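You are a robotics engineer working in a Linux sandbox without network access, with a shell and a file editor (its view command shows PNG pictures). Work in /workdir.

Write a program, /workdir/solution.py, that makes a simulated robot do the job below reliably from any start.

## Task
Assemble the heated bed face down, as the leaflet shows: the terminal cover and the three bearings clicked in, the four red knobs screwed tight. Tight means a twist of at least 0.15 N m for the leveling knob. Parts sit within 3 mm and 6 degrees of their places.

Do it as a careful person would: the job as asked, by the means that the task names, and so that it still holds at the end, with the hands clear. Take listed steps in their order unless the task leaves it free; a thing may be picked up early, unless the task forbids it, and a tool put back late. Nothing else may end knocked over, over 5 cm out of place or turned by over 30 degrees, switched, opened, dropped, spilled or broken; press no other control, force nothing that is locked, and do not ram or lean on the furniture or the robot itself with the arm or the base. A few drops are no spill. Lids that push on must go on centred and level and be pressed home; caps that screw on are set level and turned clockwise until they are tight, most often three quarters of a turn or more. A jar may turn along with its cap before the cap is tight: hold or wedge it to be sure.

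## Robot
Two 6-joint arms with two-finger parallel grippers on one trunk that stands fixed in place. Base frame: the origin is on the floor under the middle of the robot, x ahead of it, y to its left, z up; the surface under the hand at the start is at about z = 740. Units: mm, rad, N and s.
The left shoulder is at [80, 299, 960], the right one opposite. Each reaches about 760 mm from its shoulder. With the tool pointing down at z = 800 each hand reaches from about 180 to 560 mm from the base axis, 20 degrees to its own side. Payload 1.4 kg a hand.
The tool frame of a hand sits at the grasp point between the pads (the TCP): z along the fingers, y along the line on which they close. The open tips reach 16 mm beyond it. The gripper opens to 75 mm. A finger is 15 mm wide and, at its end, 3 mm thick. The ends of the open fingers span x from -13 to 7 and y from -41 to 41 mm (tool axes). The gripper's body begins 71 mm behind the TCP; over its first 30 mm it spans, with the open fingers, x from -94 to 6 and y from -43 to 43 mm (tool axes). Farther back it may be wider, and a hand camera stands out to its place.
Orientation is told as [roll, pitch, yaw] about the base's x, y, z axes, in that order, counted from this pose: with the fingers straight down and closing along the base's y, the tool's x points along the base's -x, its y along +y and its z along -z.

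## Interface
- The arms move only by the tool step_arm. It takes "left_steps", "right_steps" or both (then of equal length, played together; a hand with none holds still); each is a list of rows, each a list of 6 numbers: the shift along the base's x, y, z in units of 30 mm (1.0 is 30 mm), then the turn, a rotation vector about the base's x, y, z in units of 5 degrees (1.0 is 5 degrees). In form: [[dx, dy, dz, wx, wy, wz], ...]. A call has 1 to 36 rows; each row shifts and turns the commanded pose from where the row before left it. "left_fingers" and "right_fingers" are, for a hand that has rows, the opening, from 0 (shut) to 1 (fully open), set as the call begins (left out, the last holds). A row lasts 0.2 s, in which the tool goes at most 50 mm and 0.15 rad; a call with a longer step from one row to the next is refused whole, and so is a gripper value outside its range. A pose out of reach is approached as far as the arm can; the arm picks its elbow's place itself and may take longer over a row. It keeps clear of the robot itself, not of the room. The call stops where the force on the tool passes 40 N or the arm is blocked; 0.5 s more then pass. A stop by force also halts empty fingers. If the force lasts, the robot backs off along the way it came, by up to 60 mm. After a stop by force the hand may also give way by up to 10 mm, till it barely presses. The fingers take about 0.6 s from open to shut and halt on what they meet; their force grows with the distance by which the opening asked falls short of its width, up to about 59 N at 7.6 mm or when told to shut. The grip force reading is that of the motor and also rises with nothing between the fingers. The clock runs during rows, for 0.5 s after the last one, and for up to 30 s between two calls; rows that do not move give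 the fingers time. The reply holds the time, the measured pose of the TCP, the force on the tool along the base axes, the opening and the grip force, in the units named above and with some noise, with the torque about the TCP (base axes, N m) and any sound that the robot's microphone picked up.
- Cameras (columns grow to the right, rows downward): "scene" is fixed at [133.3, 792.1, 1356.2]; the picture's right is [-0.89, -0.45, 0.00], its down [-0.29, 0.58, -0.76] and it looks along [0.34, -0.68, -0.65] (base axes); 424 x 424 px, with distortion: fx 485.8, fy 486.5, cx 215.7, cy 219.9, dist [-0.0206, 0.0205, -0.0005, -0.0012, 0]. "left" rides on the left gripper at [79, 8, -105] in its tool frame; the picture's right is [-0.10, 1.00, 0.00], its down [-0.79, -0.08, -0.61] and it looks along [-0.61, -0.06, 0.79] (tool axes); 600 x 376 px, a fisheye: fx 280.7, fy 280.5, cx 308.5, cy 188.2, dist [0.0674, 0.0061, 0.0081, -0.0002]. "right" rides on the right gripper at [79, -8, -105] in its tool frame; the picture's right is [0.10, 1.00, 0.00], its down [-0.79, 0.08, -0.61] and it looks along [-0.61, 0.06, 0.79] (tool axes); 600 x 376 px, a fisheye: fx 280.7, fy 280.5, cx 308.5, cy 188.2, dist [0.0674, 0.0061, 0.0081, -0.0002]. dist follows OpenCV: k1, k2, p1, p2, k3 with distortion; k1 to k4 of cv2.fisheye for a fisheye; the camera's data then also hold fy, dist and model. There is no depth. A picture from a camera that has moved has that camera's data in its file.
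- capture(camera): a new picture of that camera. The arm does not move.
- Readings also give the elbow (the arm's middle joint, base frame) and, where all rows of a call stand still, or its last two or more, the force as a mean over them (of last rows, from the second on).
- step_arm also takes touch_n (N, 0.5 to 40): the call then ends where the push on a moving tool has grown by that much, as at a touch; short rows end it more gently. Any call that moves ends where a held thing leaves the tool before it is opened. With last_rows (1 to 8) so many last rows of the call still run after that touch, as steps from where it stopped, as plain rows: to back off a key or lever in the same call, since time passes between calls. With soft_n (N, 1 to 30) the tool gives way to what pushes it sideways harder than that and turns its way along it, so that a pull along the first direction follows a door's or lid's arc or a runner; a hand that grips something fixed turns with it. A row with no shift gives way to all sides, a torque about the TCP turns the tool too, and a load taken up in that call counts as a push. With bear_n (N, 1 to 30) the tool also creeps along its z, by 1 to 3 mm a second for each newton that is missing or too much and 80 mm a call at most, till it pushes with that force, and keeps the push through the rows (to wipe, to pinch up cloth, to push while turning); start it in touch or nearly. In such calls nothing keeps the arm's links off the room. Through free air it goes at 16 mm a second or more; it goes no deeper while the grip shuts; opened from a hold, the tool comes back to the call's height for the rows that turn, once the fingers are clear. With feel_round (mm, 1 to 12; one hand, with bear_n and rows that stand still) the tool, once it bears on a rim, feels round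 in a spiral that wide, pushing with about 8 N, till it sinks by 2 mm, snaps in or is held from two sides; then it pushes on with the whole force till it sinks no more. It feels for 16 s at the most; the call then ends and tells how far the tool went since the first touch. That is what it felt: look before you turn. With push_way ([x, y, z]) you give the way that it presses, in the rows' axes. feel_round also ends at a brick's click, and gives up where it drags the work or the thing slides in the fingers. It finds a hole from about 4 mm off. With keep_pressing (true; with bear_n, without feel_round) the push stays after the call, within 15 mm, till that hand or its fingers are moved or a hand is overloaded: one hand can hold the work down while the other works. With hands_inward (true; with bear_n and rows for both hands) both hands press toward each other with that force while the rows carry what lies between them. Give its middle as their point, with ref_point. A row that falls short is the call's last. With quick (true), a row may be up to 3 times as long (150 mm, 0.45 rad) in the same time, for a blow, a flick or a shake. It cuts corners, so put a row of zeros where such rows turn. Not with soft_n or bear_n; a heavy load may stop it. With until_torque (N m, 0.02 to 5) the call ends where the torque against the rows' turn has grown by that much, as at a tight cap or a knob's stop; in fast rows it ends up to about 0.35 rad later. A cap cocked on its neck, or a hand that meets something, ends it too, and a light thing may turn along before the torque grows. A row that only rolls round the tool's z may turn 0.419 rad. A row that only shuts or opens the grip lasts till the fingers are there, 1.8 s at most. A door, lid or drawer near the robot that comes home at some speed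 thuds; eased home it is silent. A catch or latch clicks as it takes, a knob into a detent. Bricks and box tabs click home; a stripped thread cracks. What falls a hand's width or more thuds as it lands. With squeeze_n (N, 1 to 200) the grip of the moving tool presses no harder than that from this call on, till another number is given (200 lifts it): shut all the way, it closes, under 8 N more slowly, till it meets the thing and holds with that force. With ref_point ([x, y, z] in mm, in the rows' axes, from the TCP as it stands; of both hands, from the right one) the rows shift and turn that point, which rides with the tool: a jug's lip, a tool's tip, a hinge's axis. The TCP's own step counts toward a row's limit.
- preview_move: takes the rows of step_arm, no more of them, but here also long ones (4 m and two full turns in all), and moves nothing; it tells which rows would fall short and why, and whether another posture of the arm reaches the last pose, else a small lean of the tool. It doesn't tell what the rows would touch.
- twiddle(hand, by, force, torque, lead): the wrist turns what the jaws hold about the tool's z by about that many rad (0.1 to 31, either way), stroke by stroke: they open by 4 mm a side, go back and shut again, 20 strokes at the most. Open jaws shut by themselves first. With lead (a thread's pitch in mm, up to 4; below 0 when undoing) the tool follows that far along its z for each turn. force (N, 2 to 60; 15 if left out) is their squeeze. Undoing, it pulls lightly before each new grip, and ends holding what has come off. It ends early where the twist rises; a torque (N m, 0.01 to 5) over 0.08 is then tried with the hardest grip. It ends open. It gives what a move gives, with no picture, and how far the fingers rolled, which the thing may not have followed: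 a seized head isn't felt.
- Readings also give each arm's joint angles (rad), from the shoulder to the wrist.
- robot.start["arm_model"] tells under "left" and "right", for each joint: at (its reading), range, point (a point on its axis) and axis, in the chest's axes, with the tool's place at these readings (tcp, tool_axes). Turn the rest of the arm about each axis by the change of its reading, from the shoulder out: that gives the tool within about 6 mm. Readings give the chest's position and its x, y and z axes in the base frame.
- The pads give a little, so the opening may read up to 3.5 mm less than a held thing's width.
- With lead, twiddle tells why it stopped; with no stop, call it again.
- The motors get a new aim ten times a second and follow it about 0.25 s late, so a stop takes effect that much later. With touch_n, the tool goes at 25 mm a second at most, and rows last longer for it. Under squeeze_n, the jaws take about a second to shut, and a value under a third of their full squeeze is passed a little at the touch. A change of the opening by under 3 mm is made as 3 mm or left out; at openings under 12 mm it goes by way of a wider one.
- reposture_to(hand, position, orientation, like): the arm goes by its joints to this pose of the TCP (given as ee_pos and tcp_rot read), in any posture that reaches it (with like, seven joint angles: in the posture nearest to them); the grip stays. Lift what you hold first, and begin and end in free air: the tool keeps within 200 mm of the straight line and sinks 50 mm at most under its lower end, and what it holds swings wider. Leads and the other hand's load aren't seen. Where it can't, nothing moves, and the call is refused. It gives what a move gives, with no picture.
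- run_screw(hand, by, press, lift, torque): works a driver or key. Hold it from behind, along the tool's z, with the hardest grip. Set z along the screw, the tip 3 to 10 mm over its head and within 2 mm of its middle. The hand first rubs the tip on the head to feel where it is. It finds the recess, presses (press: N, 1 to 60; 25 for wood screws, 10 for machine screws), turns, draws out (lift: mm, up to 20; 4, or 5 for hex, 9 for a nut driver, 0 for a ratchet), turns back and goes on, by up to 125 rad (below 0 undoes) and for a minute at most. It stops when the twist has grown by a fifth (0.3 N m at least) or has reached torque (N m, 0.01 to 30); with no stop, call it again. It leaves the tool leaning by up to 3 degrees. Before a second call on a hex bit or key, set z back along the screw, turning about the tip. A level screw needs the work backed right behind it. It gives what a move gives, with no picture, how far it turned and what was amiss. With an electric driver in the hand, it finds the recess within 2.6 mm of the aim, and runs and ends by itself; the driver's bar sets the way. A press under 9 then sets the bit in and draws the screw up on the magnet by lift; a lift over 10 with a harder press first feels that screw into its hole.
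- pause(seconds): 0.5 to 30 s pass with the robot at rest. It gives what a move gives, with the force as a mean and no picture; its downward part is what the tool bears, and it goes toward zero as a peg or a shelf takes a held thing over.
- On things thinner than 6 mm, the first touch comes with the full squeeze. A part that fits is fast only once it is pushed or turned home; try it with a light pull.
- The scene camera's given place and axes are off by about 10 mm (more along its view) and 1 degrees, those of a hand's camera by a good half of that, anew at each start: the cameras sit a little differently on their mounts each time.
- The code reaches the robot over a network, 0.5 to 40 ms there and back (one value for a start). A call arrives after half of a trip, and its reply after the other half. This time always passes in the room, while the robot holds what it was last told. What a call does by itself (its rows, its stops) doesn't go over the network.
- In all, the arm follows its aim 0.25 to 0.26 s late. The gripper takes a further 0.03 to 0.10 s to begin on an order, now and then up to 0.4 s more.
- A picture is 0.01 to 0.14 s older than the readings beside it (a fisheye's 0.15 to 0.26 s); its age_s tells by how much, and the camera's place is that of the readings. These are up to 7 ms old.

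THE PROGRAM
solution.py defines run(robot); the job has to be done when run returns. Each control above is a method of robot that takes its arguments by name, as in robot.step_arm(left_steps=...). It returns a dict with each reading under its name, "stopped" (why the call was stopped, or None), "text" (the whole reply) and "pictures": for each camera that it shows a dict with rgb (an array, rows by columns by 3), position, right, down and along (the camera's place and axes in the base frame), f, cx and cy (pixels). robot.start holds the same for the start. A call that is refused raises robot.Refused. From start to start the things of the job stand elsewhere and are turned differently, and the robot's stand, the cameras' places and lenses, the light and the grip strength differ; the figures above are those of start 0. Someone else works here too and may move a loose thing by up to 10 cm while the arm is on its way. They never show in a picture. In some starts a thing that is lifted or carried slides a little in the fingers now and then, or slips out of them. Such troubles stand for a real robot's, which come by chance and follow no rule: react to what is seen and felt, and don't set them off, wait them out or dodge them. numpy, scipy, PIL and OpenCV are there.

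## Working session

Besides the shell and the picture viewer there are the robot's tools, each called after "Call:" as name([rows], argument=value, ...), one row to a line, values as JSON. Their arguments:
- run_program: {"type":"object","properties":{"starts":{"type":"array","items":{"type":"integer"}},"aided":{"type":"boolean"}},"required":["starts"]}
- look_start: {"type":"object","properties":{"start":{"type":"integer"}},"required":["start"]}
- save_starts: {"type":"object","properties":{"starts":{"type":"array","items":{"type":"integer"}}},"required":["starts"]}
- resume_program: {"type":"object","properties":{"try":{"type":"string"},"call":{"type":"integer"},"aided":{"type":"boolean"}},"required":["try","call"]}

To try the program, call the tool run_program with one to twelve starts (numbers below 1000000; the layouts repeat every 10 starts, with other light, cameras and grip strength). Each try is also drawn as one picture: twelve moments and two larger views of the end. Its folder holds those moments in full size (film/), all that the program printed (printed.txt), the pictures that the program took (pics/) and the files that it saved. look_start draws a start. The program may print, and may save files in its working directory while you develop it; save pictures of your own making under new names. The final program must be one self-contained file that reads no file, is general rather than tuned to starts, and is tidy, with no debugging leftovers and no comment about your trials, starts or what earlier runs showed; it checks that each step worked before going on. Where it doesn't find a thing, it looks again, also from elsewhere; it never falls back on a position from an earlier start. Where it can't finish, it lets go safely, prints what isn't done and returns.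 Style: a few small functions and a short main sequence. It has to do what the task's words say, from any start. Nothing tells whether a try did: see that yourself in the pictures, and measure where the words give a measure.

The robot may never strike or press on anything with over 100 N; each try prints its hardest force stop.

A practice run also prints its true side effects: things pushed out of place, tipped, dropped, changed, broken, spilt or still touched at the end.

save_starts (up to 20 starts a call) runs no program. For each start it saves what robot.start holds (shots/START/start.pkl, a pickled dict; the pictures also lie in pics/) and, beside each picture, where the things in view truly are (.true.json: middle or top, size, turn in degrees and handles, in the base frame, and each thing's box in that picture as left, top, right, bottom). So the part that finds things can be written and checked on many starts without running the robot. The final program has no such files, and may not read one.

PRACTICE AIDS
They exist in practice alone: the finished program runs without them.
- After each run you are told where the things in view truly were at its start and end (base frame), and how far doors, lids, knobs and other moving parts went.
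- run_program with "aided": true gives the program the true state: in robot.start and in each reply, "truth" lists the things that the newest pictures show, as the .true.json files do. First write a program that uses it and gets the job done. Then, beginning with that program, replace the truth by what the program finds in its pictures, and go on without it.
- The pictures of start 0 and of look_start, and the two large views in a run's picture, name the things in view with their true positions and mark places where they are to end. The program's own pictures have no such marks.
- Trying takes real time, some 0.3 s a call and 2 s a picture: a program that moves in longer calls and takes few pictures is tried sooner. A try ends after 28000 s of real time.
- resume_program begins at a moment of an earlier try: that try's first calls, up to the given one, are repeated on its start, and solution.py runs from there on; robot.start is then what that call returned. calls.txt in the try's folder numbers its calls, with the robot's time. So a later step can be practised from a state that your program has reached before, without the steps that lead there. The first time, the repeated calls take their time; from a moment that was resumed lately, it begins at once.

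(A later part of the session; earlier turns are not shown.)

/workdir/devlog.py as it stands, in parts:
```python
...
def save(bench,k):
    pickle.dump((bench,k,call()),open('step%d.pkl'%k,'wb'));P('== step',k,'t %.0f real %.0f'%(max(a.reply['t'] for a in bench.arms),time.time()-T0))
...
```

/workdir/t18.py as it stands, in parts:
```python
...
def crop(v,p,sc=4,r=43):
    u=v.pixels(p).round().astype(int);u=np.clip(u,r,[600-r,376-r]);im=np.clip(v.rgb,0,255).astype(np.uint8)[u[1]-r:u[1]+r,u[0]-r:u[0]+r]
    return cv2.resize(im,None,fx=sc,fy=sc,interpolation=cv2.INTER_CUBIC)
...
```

```bash
cd /workdir && cp final.py solution.py; for s in 120 121 122 123 124 125 126 127 128 129 130 131; do echo "== $s"; grep "DROP\|TROUBLE\|Error" runs/060_start$s/o.txt | awk '{printf "%s; ",$0}' | sed 's/DROP //g'; echo; grep END runs/060_start$s/o.txt | grep -v "spacer.* 13\.\] tilt 0\|cover.* 11\.\] tilt 0\|carriage.* 34\.\] tilt 0\|bearing.* 35\.\] tilt 0\|rest" | cut -d' ' -f3- | awk '{printf "   %s;",$0}'; echo; done | tr -s ' ' | cut -c1-400
```

```text
== 120
218 cover at [-27. 86. 65.]; 233 spacer at [77. 74. 65.]; 257 spacer at [-75. 73. 64.]; 272 spacer at [-77. -76. 63.]; 
 silicone spacer [-24. 6. 11.] tilt 90; silicone spacer [150. 14. 7.] tilt 90; silicone spacer [-77. -81. 49.] tilt 50; terminal cover [-14. 105. 9.] tilt 10; leveling knob [-158. -102. 6.] tilt 0; leveling knob [ 85. 129. 6.] tilt 0; leveling knob [ 129. -124. 6.] tilt 0;
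== 121
206 cover at [65. 38. 64.]; 222 spacer at [30. 65. 72.]; 248 spacer at [-14. 4. 59.]; 263 spacer at [-78. -74. 71.]; 
 silicone spacer [-168. -117. 7.] tilt 90; linear bearing [151. 64. 7.] tilt 0; linear bearing [132. -6. 7.] tilt 0;
== 122
314 spacer at [77. 77. 64.]; 331 spacer at [-75. 75. 65.]; 349 spacer at [ 62. -11. 58.]; 
 silicone spacer [ 41. 156. 9.] tilt 0; linear bearing [150. 44. 7.] tilt 0; linear bearing [ 160. -123. 7.] tilt 0; leveling knob [-97. 135. 6.] tilt 0;
== 123
135 TROUBLE the spacer is not where it should be; 362 spacer at [75. 75. 67.]; 380 spacer at [-76. 74. 64.]; 396 spacer at [-76. -77. 59.]; 
 silicone spacer [-76. 70. 49.] tilt 42; silicone spacer [33. 57. 11.] tilt 90;
== 124
401 carriage at [ 1. -7. 57.]; 
 bed carriage [ 1. -7. 58.] tilt 0; leveling knob [145. -39. 6.] tilt 0;
== 125
359 carriage at [44. 19. 75.]; 
 bed carriage [47. 23. 41.] tilt 17; leveling knob [112. 122. 6.] tilt 0;
== 126
483 bearing at [-66. 54. 61.]; 515 bearing at [-94. 8. 75.]; 568 bearing at [-86. 43. 63.]; 
 linear bearing [-132. 3. 8.] tilt 172; leveling knob [134. -51. 6.] tilt 0; leveling knob [ 142. -116. 6.] tilt 0;
== 127
228 TROUBLE the spacer is not where it should be; 542 bearing at [-19. 60. 69.]; 599 bearing at [-26. -87. 67.]; 662 bearing at [ -2. -51. 62.]; 
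 linear bearing [ -32. -113. 8.] tilt 138; linear bearing [ -43. -127. 7.] tilt 19; leveling knob [-155. 17. 6.] tilt 0; leveling knob [130. 68. 6.] tilt 0;
== 128
281 TROUBLE the spacer is not where it should be; 602 bearing at [-30. 38. 68.]; 630 bearing at [26. 35. 69.]; 685 bearing at [ -2. -37. 67.]; 
 linear bearing [-29. 36. 34.] tilt 0; linear bearing [27. 35. 34.] tilt 30; linear bearing [ -2. -37. 36.] tilt 5;
== 129
408 TROUBLE the carriage is not where it should be; 636 knob at [48. 43. 67.]; 666 knob at [-76. 77. 64.]; 696 knob at [-92. -67. 69.]; 
 linear bearing [ 0. -35. 35.] tilt 7; linear bearing [28. 37. 35.] tilt 8; linear bearing [-28. 37. 35.] tilt 16; leveling knob [-71. 118. 6.] tilt 180; leveling knob [-123. 122. 6.] tilt 0;
== 130
365 TROUBLE the spacer is not where it should be; 657 knob at [76. 74. 65.]; 685 knob at [-76. 74. 68.]; 716 knob at [-37. -1. 59.]; 
 linear bearing [ -0. -36. 35.] tilt 4; linear bearing [27. 35. 35.] tilt 4; linear bearing [-29. 36. 35.] tilt 4; leveling knob [150. 166. 6.] tilt 0; leveling knob [-38. -2. 31.] tilt 0; leveling knob [-105. 58. 9.] tilt 173; leveling knob [74. 74. 47.] tilt 25;
== 131
378 TROUBLE the spacer is not where it should be; 690 knob at [-1. 29. 72.]; 720 knob at [-77. 79. 66.]; 749 knob at [-75. -73. 65.]; 
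 linear bearing [29. 37. 35.] tilt 1; linear bearing [ 0. -36. 35.] tilt 14; linear bearing [-27. 36. 35.] tilt 6; leveling knob [26. 23. 40.] tilt 48; leveling knob [-89. -24. 10.] tilt 180;
```

```bash
cd /workdir && cmp solution.py runs/059_start100/solution.py && echo same as run 059
```

```text
same as run 059
```

Call:
run_program(starts=[232,233,234,235,236,237,238,239,240,241,242,243])

```text
start 232: the program ran to its end; ended at 2131 s after 1218 calls; force stops 0; side effects: none; picture: runs/061_start232/film.png
truly, at the start (base frame, mm): heated bed middle [491.0, -29.0, 763.0], turned 98.0 degrees; silicone spacer middle [372.0, 509.0, 749.0], turned -85.0 degrees; silicone spacer middle [299.0, 209.0, 749.0], turned -88.0 degrees; silicone spacer middle [359.0, 83.0, 749.0], turned -148.0 degrees; silicone spacer middle [307.0, 264.0, 749.0], turned -77.0 degrees; bed carriage middle [529.0, -297.0, 752.0], turned 86.0 degrees; terminal cover middle [707.0, 310.0, 747.0], turned -122.0 degrees; linear bearing middle [442.0, 404.0, 747.0], turned -148.0 degrees; linear bearing middle [396.0, 146.0, 747.0], turned 75.0 degrees; linear bearing middle [563.0, 153.0, 747.0], turned -155.0 degrees; leveling knob middle [352.0, -35.0, 746.0], turned 91.0 degrees; leveling knob middle [421.0, -466.0, 746.0], turned -44.0 degrees; leveling knob middle [332.0, -407.0, 746.0], turned -25.0 degrees; leveling knob middle [371.0, -304.0, 746.0], turned -35.0 degrees; bearing rest middle [505.0, 260.0, 748.0], turned -90.0 degrees; leaflet middle [739.0, -7.0, 873.0], turned -90.0 degrees
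truly, at the end (base frame, mm): heated bed middle [433.0, -2.0, 763.0], turned 88.0 degrees; silicone spacer middle [355.0, -73.0, 753.0], turned -166.0 degrees; silicone spacer middle [361.0, 77.0, 753.0], turned -113.0 degrees; silicone spacer middle [505.0, -80.0, 753.0], turned -159.0 degrees; silicone spacer middle [511.0, 71.0, 753.0], turned -69.0 degrees; bed carriage middle [433.0, -1.0, 774.0], turned 88.0 degrees; terminal cover middle [358.0, 1.0, 751.0], turned -92.0 degrees; linear bearing middle [396.0, -27.0, 775.0], turned 88.0 degrees; linear bearing middle [398.0, 28.0, 775.0], turned 88.0 degrees; linear bearing middle [469.0, -2.0, 775.0], turned 88.0 degrees; leveling knob middle [511.0, 70.0, 771.0], turned 75.0 degrees; leveling knob middle [355.0, -74.0, 771.0], turned -17.0 degrees; leveling knob middle [361.0, 76.0, 771.0], turned 20.0 degrees; leveling knob middle [505.0, -80.0, 771.0], turned -33.0 degrees; bearing rest middle [505.0, 260.0, 748.0], turned -90.0 degrees
Trouble: the knob is not where it should be
The heated bed is assembled.

start 233: the program ran to its end; ended at 2371 s after 1365 calls; force stops 0; side effects: none; picture: runs/061_start233/film.png
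truly, at the start (base frame, mm): heated bed middle [572.0, -37.0, 763.0], turned -82.0 degrees; silicone spacer middle [421.0, 130.0, 749.0], turned -67.0 degrees; silicone spacer middle [467.0, 146.0, 749.0], turned -139.0 degrees; silicone spacer middle [414.0, 12.0, 749.0], turned 19.0 degrees; silicone spacer middle [432.0, -44.0, 749.0], turned -24.0 degrees; bed carriage middle [579.0, -269.0, 752.0], turned 77.0 degrees; terminal cover middle [421.0, -97.0, 747.0], turned -122.0 degrees; linear bearing middle [722.0, 110.0, 747.0], turned -3.0 degrees; linear bearing middle [536.0, 235.0, 747.0], turned 32.0 degrees; linear bearing middle [699.0, -14.0, 747.0], turned 98.0 degrees; leveling knob middle [574.0, -452.0, 746.0], turned -16.0 degrees; leveling knob middle [473.0, -416.0, 746.0], turned 126.0 degrees; leveling knob middle [493.0, -496.0, 746.0], turned -53.0 degrees; leveling knob middle [424.0, -329.0, 746.0], turned 91.0 degrees; bearing rest middle [605.0, 160.0, 748.0], turned -90.0 degrees
truly, at the end (base frame, mm): heated bed middle [436.0, 0.0, 763.0], turned -92.0 degrees; silicone spacer middle [513.0, 73.0, 753.0], turned -64.0 degrees; silicone spacer middle [364.0, 78.0, 753.0], turned -163.0 degrees; silicone spacer middle [508.0, -79.0, 753.0], turned 19.0 degrees; silicone spacer middle [357.0, -72.0, 753.0], turned -27.0 degrees; bed carriage middle [435.0, 0.0, 774.0], turned -92.0 degrees; terminal cover middle [511.0, -3.0, 751.0], turned -91.0 degrees; linear bearing middle [470.0, -29.0, 775.0], turned 88.0 degrees; linear bearing middle [399.0, 2.0, 775.0], turned -92.0 degrees; linear bearing middle [472.0, 27.0, 775.0], turned -92.0 degrees; leveling knob middle [508.0, -78.0, 771.0], turned 4.0 degrees; leveling knob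 middle [364.0, 78.0, 771.0], turned 166.0 degrees; leveling knob middle [514.0, 72.0, 771.0], turned -17.0 degrees; leveling knob middle [358.0, -72.0, 771.0], turned 98.0 degrees
The heated bed is assembled.

start 234: the program ran to its end; ended at 2332 s after 1378 calls; force stops 0; side effects: none; picture: runs/061_start234/film.png
truly, at the start (base frame, mm): heated bed middle [545.0, -29.0, 763.0], turned -90.0 degrees; silicone spacer middle [411.0, 218.0, 749.0], turned 41.0 degrees; silicone spacer middle [463.0, 98.0, 749.0], turned 13.0 degrees; silicone spacer middle [493.0, 144.0, 749.0], turned -36.0 degrees; silicone spacer middle [425.0, 179.0, 749.0], turned 24.0 degrees; bed carriage middle [546.0, -289.0, 752.0], turned -111.0 degrees; terminal cover middle [372.0, 282.0, 747.0], turned -175.0 degrees; linear bearing middle [436.0, 325.0, 747.0], turned 43.0 degrees; linear bearing middle [652.0, 112.0, 747.0], turned -121.0 degrees; linear bearing middle [675.0, -65.0, 747.0], turned -78.0 degrees; leveling knob middle [379.0, -347.0, 746.0], turned -132.0 degrees; leveling knob middle [381.0, -275.0, 746.0], turned -170.0 degrees; leveling knob middle [392.0, -66.0, 746.0], turned 36.0 degrees; leveling knob middle [390.0, -141.0, 746.0], turned 136.0 degrees; bearing rest middle [555.0, 210.0, 748.0], turned -90.0 degrees
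truly, at the end (base frame, mm): heated bed middle [438.0, 1.0, 763.0], turned -92.0 degrees; silicone spacer middle [515.0, 75.0, 753.0], turned 26.0 degrees; silicone spacer middle [510.0, -76.0, 753.0], turned -3.0 degrees; silicone spacer middle [360.0, -71.0, 753.0], turned -67.0 degrees; silicone spacer middle [364.0, 79.0, 753.0], turned 10.0 degrees; bed carriage middle [437.0, 1.0, 774.0], turned -92.0 degrees; terminal cover middle [513.0, -1.0, 751.0], turned -93.0 degrees; linear bearing middle [401.0, 2.0, 775.0], turned -92.0 degrees; linear bearing middle [472.0, -28.0, 775.0], turned -92.0 degrees; linear bearing middle [474.0, 28.0, 775.0], turned -91.0 degrees; leveling knob middle [360.0, -72.0, 771.0], turned -121.0 degrees; leveling knob middle [510.0, -76.0, 771.0], turned -177.0 degrees; leveling knob middle [365.0, 78.0, 771.0], turned 31.0 degrees; leveling knob middle [515.0, 74.0, 771.0], turned 136.0 degrees; bearing rest middle [555.0, 210.0, 748.0], turned -90.0 degrees
Trouble: the spacer is not where it should be
The heated bed is assembled.

start 235: the program ran to its end; ended at 2087 s after 1185 calls; force stops 0; side effects: none; picture: runs/061_start235/film.png
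truly, at the start (base frame, mm): heated bed middle [487.0, 27.0, 763.0], turned -87.0 degrees; silicone spacer middle [634.0, 118.0, 749.0], turned -51.0 degrees; silicone spacer middle [568.0, 281.0, 749.0], turned 52.0 degrees; silicone spacer middle [481.0, 307.0, 749.0], turned -106.0 degrees; silicone spacer middle [648.0, 284.0, 749.0], turned 2.0 degrees; bed carriage middle [556.0, -353.0, 752.0], turned 92.0 degrees; terminal cover middle [427.0, 198.0, 747.0], turned -153.0 degrees; linear bearing middle [412.0, 311.0, 747.0], turned 4.0 degrees; linear bearing middle [675.0, -41.0, 747.0], turned -145.0 degrees; linear bearing middle [521.0, 352.0, 747.0], turned -25.0 degrees; leveling knob middle [359.0, -392.0, 746.0], turned 80.0 degrees; leveling knob middle [424.0, -507.0, 746.0], turned 31.0 degrees; leveling knob middle [547.0, -120.0, 746.0], turned -63.0 degrees; leveling knob middle [366.0, -302.0, 746.0], turned -163.0 degrees; bearing rest middle [555.0, 210.0, 748.0], turned -90.0 degrees
truly, at the end (base frame, mm): heated bed middle [424.0, -10.0, 763.0], turned -90.0 degrees; silicone spacer middle [499.0, 65.0, 753.0], turned -67.0 degrees; silicone spacer middle [499.0, -85.0, 753.0], turned 7.0 degrees; silicone spacer middle [348.0, -84.0, 753.0], turned -160.0 degrees; silicone spacer middle [349.0, 66.0, 753.0], turned -26.0 degrees; bed carriage middle [423.0, -9.0, 774.0], turned -90.0 degrees; terminal cover middle [499.0, -11.0, 751.0], turned -91.0 degrees; linear bearing middle [387.0, -9.0, 775.0], turned -90.0 degrees; linear bearing middle [460.0, 18.0, 775.0], turned 90.0 degrees; linear bearing middle [459.0, -38.0, 775.0], turned -90.0 degrees; leveling knob middle [498.0, -86.0, 771.0], turned 90.0 degrees; leveling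 knob middle [499.0, 64.0, 771.0], turned 79.0 degrees; leveling knob middle [348.0, -85.0, 771.0], turned -71.0 degrees; leveling knob middle [349.0, 65.0, 771.0], turned -145.0 degrees; bearing rest middle [555.0, 210.0, 748.0], turned -90.0 degrees
The heated bed is assembled.

start 236: the program ran to its end; ended at 2178 s after 1295 calls; force stops 0; side effects: none; picture: runs/061_start236/film.png
truly, at the start (base frame, mm): heated bed middle [470.0, 50.0, 763.0], turned -90.0 degrees; silicone spacer middle [641.0, 74.0, 749.0], turned -131.0 degrees; silicone spacer middle [665.0, 220.0, 749.0], turned -114.0 degrees; silicone spacer middle [309.0, 322.0, 749.0], turned 127.0 degrees; silicone spacer middle [436.0, 326.0, 749.0], turned 76.0 degrees; bed carriage middle [538.0, -144.0, 752.0], turned 2.0 degrees; terminal cover middle [312.0, 162.0, 747.0], turned -20.0 degrees; linear bearing middle [628.0, 156.0, 747.0], turned -142.0 degrees; linear bearing middle [379.0, 214.0, 747.0], turned 7.0 degrees; linear bearing middle [513.0, 404.0, 747.0], turned -2.0 degrees; leveling knob middle [312.0, 7.0, 746.0], turned -138.0 degrees; leveling knob middle [319.0, -106.0, 746.0], turned -41.0 degrees; leveling knob middle [401.0, -214.0, 746.0], turned 31.0 degrees; leveling knob middle [544.0, -339.0, 746.0], turned 66.0 degrees; bearing rest middle [505.0, 260.0, 748.0], turned -90.0 degrees
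truly, at the end (base frame, mm): heated bed middle [425.0, 49.0, 763.0], turned -88.0 degrees; silicone spacer middle [498.0, 127.0, 753.0], turned -145.0 degrees; silicone spacer middle [347.0, 122.0, 753.0], turned -143.0 degrees; silicone spacer middle [502.0, -23.0, 753.0], turned 39.0 degrees; silicone spacer middle [352.0, -28.0, 753.0], turned 13.0 degrees; bed carriage middle [424.0, 50.0, 774.0], turned -88.0 degrees; terminal cover middle [500.0, 51.0, 751.0], turned 91.0 degrees; linear bearing middle [459.0, 79.0, 775.0], turned 92.0 degrees; linear bearing middle [388.0, 48.0, 775.0], turned -88.0 degrees; linear bearing middle [461.0, 23.0, 775.0], turned -88.0 degrees; leveling knob middle [347.0, 121.0, 771.0], turned -99.0 degrees; leveling knob middle [497.0, 126.0, 771.0], turned -37.0 degrees; leveling knob middle [502.0, -24.0, 771.0], turned 17.0 degrees; leveling knob middle [352.0, -29.0, 771.0], turned 97.0 degrees; bearing rest middle [505.0, 260.0, 748.0], turned -90.0 degrees
The heated bed is assembled.

start 237: the program ran to its end; ended at 2046 s after 1167 calls; force stops 0; side effects: none; picture: runs/061_start237/film.png
truly, at the start (base frame, mm): heated bed middle [443.0, -16.0, 763.0], turned 178.0 degrees; silicone spacer middle [437.0, 234.0, 749.0], turned -150.0 degrees; silicone spacer middle [500.0, 264.0, 749.0], turned 34.0 degrees; silicone spacer middle [388.0, 221.0, 749.0], turned -48.0 degrees; silicone spacer middle [366.0, 275.0, 749.0], turned 81.0 degrees; bed carriage middle [458.0, -311.0, 752.0], turned 93.0 degrees; terminal cover middle [376.0, 132.0, 747.0], turned 19.0 degrees; linear bearing middle [585.0, 59.0, 747.0], turned 95.0 degrees; linear bearing middle [629.0, 125.0,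 747.0], turned -100.0 degrees; linear bearing middle [637.0, 214.0, 747.0], turned -89.0 degrees; leveling knob middle [579.0, -35.0, 746.0], turned -91.0 degrees; leveling knob middle [292.0, -70.0, 746.0], turned -11.0 degrees; leveling knob middle [326.0, -226.0, 746.0], turned 143.0 degrees; leveling knob middle [368.0, -481.0, 746.0], turned -21.0 degrees; bearing rest middle [505.0, 160.0, 748.0], turned -90.0 degrees
truly, at the end (base frame, mm): heated bed middle [423.0, -10.0, 763.0], turned 176.0 degrees; silicone spacer middle [504.0, 60.0, 753.0], turned -173.0 degrees; silicone spacer middle [343.0, -78.0, 753.0], turned -17.0 degrees; silicone spacer middle [354.0, 71.0, 753.0], turned -85.0 degrees; silicone spacer middle [493.0, -91.0, 753.0], turned 31.0 degrees; bed carriage middle [423.0, -10.0, 774.0], turned 176.0 degrees; terminal cover middle [418.0, -85.0, 751.0], turned -5.0 degrees; linear bearing middle [448.0, -48.0, 775.0], turned -4.0 degrees; linear bearing middle [425.0, 26.0, 775.0], turned -5.0 degrees; linear bearing middle [392.0, -44.0, 775.0], turned -4.0 degrees; leveling knob middle [343.0, -79.0, 771.0], turned -106.0 degrees; leveling knob middle [504.0, 59.0, 771.0], turned -11.0 degrees; leveling knob middle [492.0, -90.0, 771.0], turned 125.0 degrees; leveling knob middle [354.0, 71.0, 771.0], turned 23.0 degrees; bearing rest middle [505.0, 160.0, 748.0], turned -90.0 degrees
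The heated bed is assembled.

start 238: the program ran to its end; ended at 2197 s after 1298 calls; force stops 0; side effects: none; picture: runs/061_start238/film.png
truly, at the start (base frame, mm): heated bed middle [568.0, -71.0, 763.0], turned 18.0 degrees; silicone spacer middle [414.0, -269.0, 749.0], turned -28.0 degrees; silicone spacer middle [399.0, 18.0, 749.0], turned -81.0 degrees; silicone spacer middle [666.0, 153.0, 749.0], turned -147.0 degrees; silicone spacer middle [556.0, 262.0, 749.0], turned -85.0 degrees; bed carriage middle [574.0, -303.0, 752.0], turned 96.0 degrees; terminal cover middle [423.0, 248.0, 747.0], turned 98.0 degrees; linear bearing middle [416.0, 125.0, 747.0], turned -31.0 degrees; linear bearing middle [527.0, 311.0, 747.0], turned 128.0 degrees; linear bearing middle [668.0, 92.0, 747.0], turned -110.0 degrees; leveling knob middle [402.0, -211.0, 746.0], turned 20.0 degrees; leveling knob middle [390.0, -323.0, 746.0], turned 11.0 degrees; leveling knob middle [432.0, -537.0, 746.0], turned 6.0 degrees; leveling knob middle [372.0, -392.0, 746.0], turned 129.0 degrees
truly, at the end (base frame, mm): heated bed middle [436.0, -11.0, 763.0], turned -2.0 degrees; silicone spacer middle [359.0, -84.0, 753.0], turned 18.0 degrees; silicone spacer middle [509.0, -88.0, 753.0], turned -113.0 degrees; silicone spacer middle [513.0, 62.0, 753.0], turned -158.0 degrees; silicone spacer middle [363.0, 66.0, 753.0], turned -99.0 degrees; bed carriage middle [436.0, -10.0, 774.0], turned -2.0 degrees; terminal cover middle [439.0, 64.0, 751.0], turned -2.0 degrees; linear bearing middle [435.0, -46.0, 775.0], turned -2.0 degrees; linear bearing middle [409.0, 26.0, 775.0], turned 178.0 degrees; linear bearing middle [465.0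, 25.0, 775.0], turned -2.0 degrees; leveling knob middle [364.0, 66.0, 771.0], turned 15.0 degrees; leveling knob middle [514.0, 61.0, 771.0], turned 29.0 degrees; leveling knob middle [509.0, -88.0, 771.0], turned 43.0 degrees; leveling knob middle [359.0, -84.0, 771.0], turned 147.0 degrees; bearing rest middle [555.0, 160.0, 748.0], turned -90.0 degrees
Trouble: the cover is not where it should be
The heated bed is assembled.

start 239: the program ran to its end; ended at 2079 s after 1153 calls; force stops 0; side effects: none; picture: runs/061_start239/film.png
truly, at the start (base frame, mm): heated bed middle [489.0, -45.0, 763.0], turned 101.0 degrees; silicone spacer middle [541.0, 341.0, 749.0], turned -161.0 degrees; silicone spacer middle [298.0, -14.0, 749.0], turned -160.0 degrees; silicone spacer middle [406.0, 257.0, 749.0], turned 162.0 degrees; silicone spacer middle [448.0, 284.0, 749.0], turned 43.0 degrees; bed carriage middle [508.0, -361.0, 752.0], turned 7.0 degrees; terminal cover middle [453.0, 240.0, 747.0], turned 81.0 degrees; linear bearing middle [330.0, 158.0, 747.0], turned -127.0 degrees; linear bearing middle [591.0, 153.0, 747.0], turned -68.0 degrees; linear bearing middle [409.0, 110.0, 747.0], turned -60.0 degrees; leveling knob middle [320.0, 44.0, 746.0], turned -151.0 degrees; leveling knob middle [388.0, -220.0, 746.0], turned -5.0 degrees; leveling knob middle [304.0, -124.0, 746.0], turned 59.0 degrees; leveling knob middle [452.0, -541.0, 746.0], turned 22.0 degrees; bearing rest middle [505.0, 160.0, 748.0], turned -90.0 degrees
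truly, at the end (base frame, mm): heated bed middle [426.0, -1.0, 763.0], turned 89.0 degrees; silicone spacer middle [352.0, 77.0, 753.0], turned 156.0 degrees; silicone spacer middle [499.0, -77.0, 753.0], turned -174.0 degrees; silicone spacer middle [349.0, -73.0, 753.0], turned 115.0 degrees; silicone spacer middle [502.0, 74.0, 753.0], turned 12.0 degrees; bed carriage middle [425.0, 0.0, 774.0], turned 89.0 degrees; terminal cover middle [351.0, 1.0, 751.0], turned 89.0 degrees; linear bearing middle [461.0, -1.0, 775.0], turned -91.0 degrees; linear bearing middle [390.0, 29.0, 775.0], turned -91.0 degrees; linear bearing middle [388.0, -27.0, 775.0], turned -91.0 degrees; leveling knob middle [349.0, -74.0, 771.0], turned 165.0 degrees; leveling knob middle [499.0, -77.0, 771.0], turned -16.0 degrees; leveling knob middle [502.0, 73.0, 771.0], turned 63.0 degrees; leveling knob middle [352.0, 76.0, 771.0], turned 77.0 degrees; bearing rest middle [505.0, 160.0, 748.0], turned -90.0 degrees
Trouble: the spacer is not where it should be
The heated bed is assembled.

start 240: the program ran to its end; ended at 2163 s after 1241 calls; force stops 0; side effects: none; picture: runs/061_start240/film.png
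truly, at the start (base frame, mm): heated bed middle [470.0, 100.0, 763.0], turned -90.0 degrees; silicone spacer middle [638.0, 140.0, 749.0], turned -167.0 degrees; silicone spacer middle [310.0, 474.0, 749.0], turned 56.0 degrees; silicone spacer middle [471.0, 228.0, 749.0], turned -121.0 degrees; silicone spacer middle [309.0, 434.0, 749.0], turned 115.0 degrees; bed carriage middle [441.0, -232.0, 752.0], turned -83.0 degrees; terminal cover middle [523.0, 428.0, 747.0], turned 69.0 degrees; linear bearing middle [402.0, 329.0, 747.0], turned -77.0 degrees; linear bearing middle [315.0, 232.0, 747.0], turned -21.0 degrees; linear bearing middle [602.0, 303.0, 747.0], turned -72.0 degrees; leveling knob middle [331.0, 20.0, 746.0], turned 42.0 degrees; leveling knob middle [534.0, -90.0, 746.0], turned 155.0 degrees; leveling knob middle [459.0, -67.0, 746.0], turned 168.0 degrees; leveling knob middle [296.0, -202.0, 746.0], turned -168.0 degrees; bearing rest middle [505.0, 310.0, 748.0], turned -90.0 degrees
truly, at the end (base frame, mm): heated bed middle [406.0, -3.0, 763.0], turned -91.0 degrees; silicone spacer middle [482.0, 71.0, 753.0], turned 170.0 degrees; silicone spacer middle [478.0, -79.0, 753.0], turned -28.0 degrees; silicone spacer middle [329.0, -75.0, 753.0], turned -168.0 degrees; silicone spacer middle [332.0, 74.0, 753.0], turned 40.0 degrees; bed carriage middle [405.0, -2.0, 774.0], turned -91.0 degrees; terminal cover middle [481.0, -4.0, 751.0], turned 88.0 degrees; linear bearing middle [369.0, -1.0, 775.0], turned -91.0 degrees; linear bearing middle [440.0, -31.0, 775.0], turned -91.0 degrees; linear bearing middle [442.0, 25.0, 775.0], turned -91.0 degrees; leveling knob middle [329.0, -76.0, 771.0], turned 13.0 degrees; leveling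 knob middle [479.0, -79.0, 771.0], turned 132.0 degrees; leveling knob middle [332.0, 74.0, 771.0], turned -149.0 degrees; leveling knob middle [482.0, 70.0, 771.0], turned -155.0 degrees; bearing rest middle [505.0, 310.0, 748.0], turned -90.0 degrees
The heated bed is assembled.

start 241: the program ran to its end; ended at 2234 s after 1295 calls; force stops 0; side effects: none; picture: runs/061_start241/film.png
truly, at the start (base frame, mm): heated bed middle [540.0, -8.0, 763.0], turned 77.0 degrees; silicone spacer middle [607.0, 400.0, 749.0], turned -14.0 degrees; silicone spacer middle [358.0, -14.0, 749.0], turned 17.0 degrees; silicone spacer middle [600.0, 345.0, 749.0], turned 135.0 degrees; silicone spacer middle [573.0, 306.0, 749.0], turned 19.0 degrees; bed carriage middle [579.0, -224.0, 752.0], turned -90.0 degrees; terminal cover middle [395.0, 58.0, 747.0], turned 84.0 degrees; linear bearing middle [374.0, 162.0, 747.0], turned -106.0 degrees; linear bearing middle [445.0, 144.0, 747.0], turned -135.0 degrees; linear bearing middle [368.0, 237.0, 747.0], turned -62.0 degrees; leveling knob middle [345.0, -361.0, 746.0], turned -176.0 degrees; leveling knob middle [601.0, -388.0, 746.0], turned 51.0 degrees; leveling knob middle [409.0, -329.0, 746.0], turned 164.0 degrees; leveling knob middle [419.0, -441.0, 746.0], turned -25.0 degrees; bearing rest middle [555.0, 210.0, 748.0], turned -90.0 degrees
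truly, at the end (base frame, mm): heated bed middle [433.0, 3.0, 763.0], turned 94.0 degrees; silicone spacer middle [502.0, 84.0, 753.0], turned -44.0 degrees; silicone spacer middle [363.0, -77.0, 753.0], turned 12.0 degrees; silicone spacer middle [513.0, -66.0, 753.0], turned 92.0 degrees; silicone spacer middle [352.0, 73.0, 753.0], turned -18.0 degrees; bed carriage middle [432.0, 4.0, 774.0], turned 94.0 degrees; terminal cover middle [358.0, -2.0, 751.0], turned 94.0 degrees; linear bearing middle [394.0, 29.0, 775.0], turned -86.0 degrees; linear bearing middle [468.0, 6.0, 775.0], turned 94.0 degrees; linear bearing middle [398.0, -27.0, 775.0], turned -86.0 degrees; leveling knob middle [353.0, 72.0, 771.0], turned -141.0 degrees; leveling knob middle [363.0, -77.0, 771.0], turned 72.0 degrees; leveling knob middle [513.0, -67.0, 771.0], turned 170.0 degrees; leveling knob middle [502.0, 83.0, 771.0], turned 22.0 degrees; bearing rest middle [555.0, 210.0, 748.0], turned -90.0 degrees
Trouble: the knob is not where it should be
The heated bed is assembled.

start 242: the program ran to its end; ended at 2003 s after 1121 calls; force stops 0; side effects: none; picture: runs/061_start242/film.png
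truly, at the start (base frame, mm): heated bed middle [491.0, -29.0, 763.0], turned 98.0 degrees; silicone spacer middle [372.0, 509.0, 749.0], turned -85.0 degrees; silicone spacer middle [299.0, 209.0, 749.0], turned -88.0 degrees; silicone spacer middle [359.0, 83.0, 749.0], turned -148.0 degrees; silicone spacer middle [307.0, 264.0, 749.0], turned -77.0 degrees; bed carriage middle [529.0, -297.0, 752.0], turned 86.0 degrees; terminal cover middle [707.0, 310.0, 747.0], turned -122.0 degrees; linear bearing middle [442.0, 404.0, 747.0], turned -148.0 degrees; linear bearing middle [396.0, 146.0, 747.0], turned 75.0 degrees; linear bearing middle [563.0, 153.0, 747.0], turned -155.0 degrees; leveling knob middle [352.0, -35.0, 746.0], turned 91.0 degrees; leveling knob middle [421.0, -466.0, 746.0], turned -44.0 degrees; leveling knob middle [332.0, -407.0, 746.0], turned -25.0 degrees; leveling knob middle [371.0, -304.0, 746.0], turned -35.0 degrees; bearing rest middle [505.0, 260.0, 748.0], turned -90.0 degrees
truly, at the end (base frame, mm): heated bed middle [435.0, -6.0, 763.0], turned 88.0 degrees; silicone spacer middle [357.0, -78.0, 753.0], turned -160.0 degrees; silicone spacer middle [363.0, 73.0, 753.0], turned -116.0 degrees; silicone spacer middle [507.0, -84.0, 753.0], turned -175.0 degrees; silicone spacer middle [513.0, 67.0, 753.0], turned -75.0 degrees; bed carriage middle [435.0, -5.0, 774.0], turned 88.0 degrees; terminal cover middle [360.0, -3.0, 751.0], turned -92.0 degrees; linear bearing middle [398.0, -32.0, 775.0], turned 88.0 degrees; linear bearing middle [400.0, 24.0, 775.0], turned 88.0 degrees; linear bearing middle [471.0, -7.0, 775.0], turned 88.0 degrees; leveling knob middle [513.0, 66.0, 771.0], turned 93.0 degrees; leveling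 knob middle [357.0, -78.0, 771.0], turned -29.0 degrees; leveling knob middle [363.0, 72.0, 771.0], turned 15.0 degrees; leveling knob middle [507.0, -84.0, 771.0], turned -27.0 degrees; bearing rest middle [505.0, 260.0, 748.0], turned -90.0 degrees
The heated bed is assembled.

start 243: the program ran to its end; ended at 2418 s after 1396 calls; force stops 0; side effects: none; picture: runs/061_start243/film.png
truly, at the start (base frame, mm): heated bed middle [572.0, -37.0, 763.0], turned -82.0 degrees; silicone spacer middle [421.0, 130.0, 749.0], turned -67.0 degrees; silicone spacer middle [467.0, 146.0, 749.0], turned -139.0 degrees; silicone spacer middle [414.0, 12.0, 749.0], turned 19.0 degrees; silicone spacer middle [432.0, -44.0, 749.0], turned -24.0 degrees; bed carriage middle [579.0, -269.0, 752.0], turned 77.0 degrees; terminal cover middle [421.0, -97.0, 747.0], turned -122.0 degrees; linear bearing middle [722.0, 110.0, 747.0], turned -3.0 degrees; linear bearing middle [536.0, 235.0, 747.0], turned 32.0 degrees; linear bearing middle [699.0, -14.0, 747.0], turned 98.0 degrees; leveling knob middle [574.0, -452.0, 746.0], turned -16.0 degrees; leveling knob middle [473.0, -416.0, 746.0], turned 126.0 degrees; leveling knob middle [493.0, -496.0, 746.0], turned -53.0 degrees; leveling knob middle [424.0, -329.0, 746.0], turned 91.0 degrees
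truly, at the end (base frame, mm): heated bed middle [433.0, 0.0, 763.0], turned -92.0 degrees; silicone spacer middle [361.0, 79.0, 753.0], turned -79.0 degrees; silicone spacer middle [511.0, 72.0, 753.0], turned -152.0 degrees; silicone spacer middle [354.0, -72.0, 753.0], turned 29.0 degrees; silicone spacer middle [505.0, -78.0, 753.0], turned -54.0 degrees; bed carriage middle [432.0, 0.0, 774.0], turned -92.0 degrees; terminal cover middle [508.0, -3.0, 751.0], turned -92.0 degrees; linear bearing middle [467.0, -29.0, 775.0], turned 88.0 degrees; linear bearing middle [396.0, 2.0, 775.0], turned -92.0 degrees; linear bearing middle [469.0, 27.0, 775.0], turned -92.0 degrees; leveling knob middle [511.0, 72.0, 771.0], turned 12.0 degrees; leveling knob middle [355.0, -72.0, 771.0], turned 148.0 degrees; leveling knob middle [505.0, -78.0, 771.0], turned -25.0 degrees; leveling knob middle [361.0, 78.0, 771.0], turned 121.0 degrees
Trouble: the spacer is not where it should be
The heated bed is assembled.
```

```bash
cd /workdir && python - <<'E'
import numpy as np
# bed x y yaw | spacers | carriage x y yaw | cover x y yaw | bearings x y yaw | knobs
D={232:"433 -2 88|355 -73 361 77 505 -80 511 71|433 -1 88|358 1 -92|396 -27 88 398 28 88 469 -2 88|511 70 355 -74 361 76 505 -80",
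233:"436 0 -92|513 73 364 78 508 -79 357 -72|435 0 -92|511 -3 -91|470 -29 88 399 2 -92 472 27 -92|508 -78 364 78 514 72 358 -72",
234:"438 1 -92|515 75 510 -76 360 -71 364 79|437 1 -92|513 -1 -93|401 2 -92 472 -28 -92 474 28 -91|360 -72 510 -76 365 78 515 74",
235:"424 -10 -90|499 65 499 -85 348 -84 349 66|423 -9 -90|499 -11 -91|387 -9 -90 460 18 90 459 -38 -90|498 -86 499 64 348 -85 349 65",
236:"425 49 -88|498 127 347 122 502 -23 352 -28|424 50 -88|500 51 91|459 79 92 388 48 -88 461 23 -88|347 121 497 126 502 -24 352 -29",
237:"423 -10 176|504 60 343 -78 354 71 493 -91|423 -10 176|418 -85 -5|448 -48 -4 425 26 -5 392 -44 -4|343 -79 504 59 492 -90 354 71",
238:"436 -11 -2|359 -84 509 -88 513 62 363 66|436 -10 -2|439 64 -2|435 -46 -2 409 26 178 465 25 -2|364 66 514 61 509 -88 359 -84",
239:"426 -1 89|352 77 499 -77 349 -73 502 74|425 0 89|351 1 89|461 -1 -91 390 29 -91 388 -27 -91|349 -74 499 -77 502 73 352 76",
240:"406 -3 -91|482 71 478 -79 329 -75 332 74|405 -2 -91|481 -4 88|369 -1 -91 440 -31 -91 442 25 -91|329 -76 479 -79 332 74 482 70",
241:"433 3 94|502 84 363 -77 513 -66 352 73|432 4 94|358 -2 94|394 29 -86 468 6 94 398 -27 -86|353 72 363 -77 513 -67 502 83",
242:"435 -6 88|357 -78 363 73 507 -84 513 67|435 -5 88|360 -3 -92|398 -32 88 400 24 88 471 -7 88|513 66 357 -78 363 72 507 -84",
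243:"433 0 -92|361 79 511 72 354 -72 505 -78|432 0 -92|508 -3 -92|467 -29 88 396 2 -92 469 27 -92|511 72 355 -72 505 -78 361 78"}
S=75.33*np.array([(1,1),(-1,1),(-1,-1),(1,-1)]);seats=[S,[(0,0)],[(0,75)],[(-28.2,36.1),(28.2,36.1),(0,-36.1)],S]
for n,s in D.items():
    g=[np.array(p.split(),float) for p in s.split('|')];x,y,a=g[0];c,s_=np.cos(np.radians(a)),np.sin(np.radians(a));d=t=0
    for v,st,w,per in zip(g[1:],seats,(2,3,3,3,2),(0,360,180,180,0)):
        v=v.reshape(-1,w);loc=(v[:,:2]-(x,y))@np.array([[c,-s_],[s_,c]])
        d=max(d,np.linalg.norm(np.array(st)[:,None]-loc,axis=2).min(1).max())
        if per: t=max(t,abs((v[:,2]-a+per/2)%per-per/2).max())
    print(n,'%.1f mm %d deg'%(d,t),end='; ')
E
echo; cmp solution.py runs/061_start243/solution.py && echo "solution.py = tried file"; grep -n "open(\|pickle\|DEV\|truth\|import " solution.py; grep -n "#" solution.py | grep -v "# -----" | cut -c1-140 | grep -i "start\b\|run \|trial\|tried\|earlier"; python - <<'E'
from PIL import Image
Image.open('/workdir/runs/061_start243/film.png').crop((100,600,1280,1000)).save('/workdir/v/a.png')
E
```

```text
232 1.9 mm 0 deg; 233 1.3 mm 1 deg; 234 1.6 mm 1 deg; 235 1.5 mm 1 deg; 236 1.4 mm 1 deg; 237 1.9 mm 1 deg; 238 1.1 mm 0 deg; 239 2.1 mm 0 deg; 240 2.1 mm 1 deg; 241 1.4 mm 0 deg; 242 1.3 mm 0 deg; 243 1.3 mm 0 deg; 
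solution.py = tried file
7:import contextlib
8:import copy
9:import functools
10:import itertools
11:from collections import namedtuple
13:import cv2
14:import numpy as np
15:from scipy.optimize import least_squares
16:from scipy.spatial import ConvexHull
17:from scipy.spatial.transform import Rotation
```

View /workdir/v/a.png

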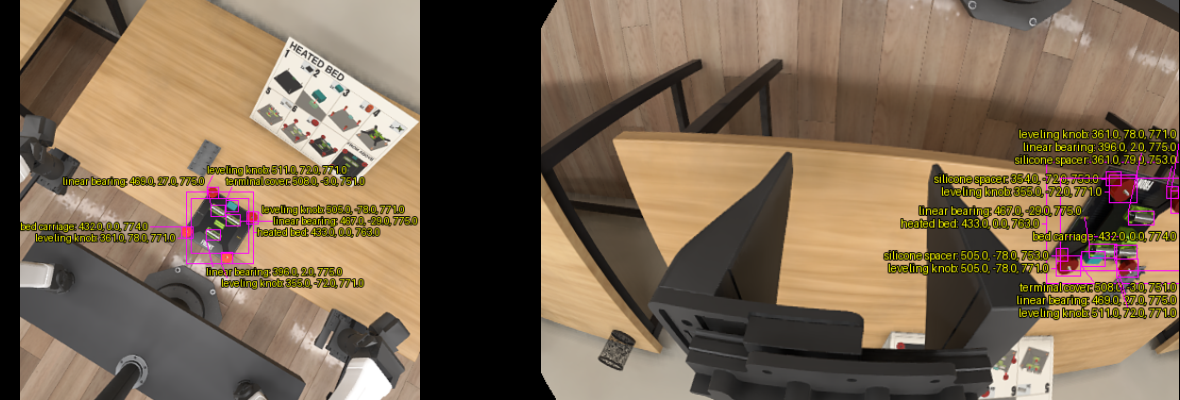

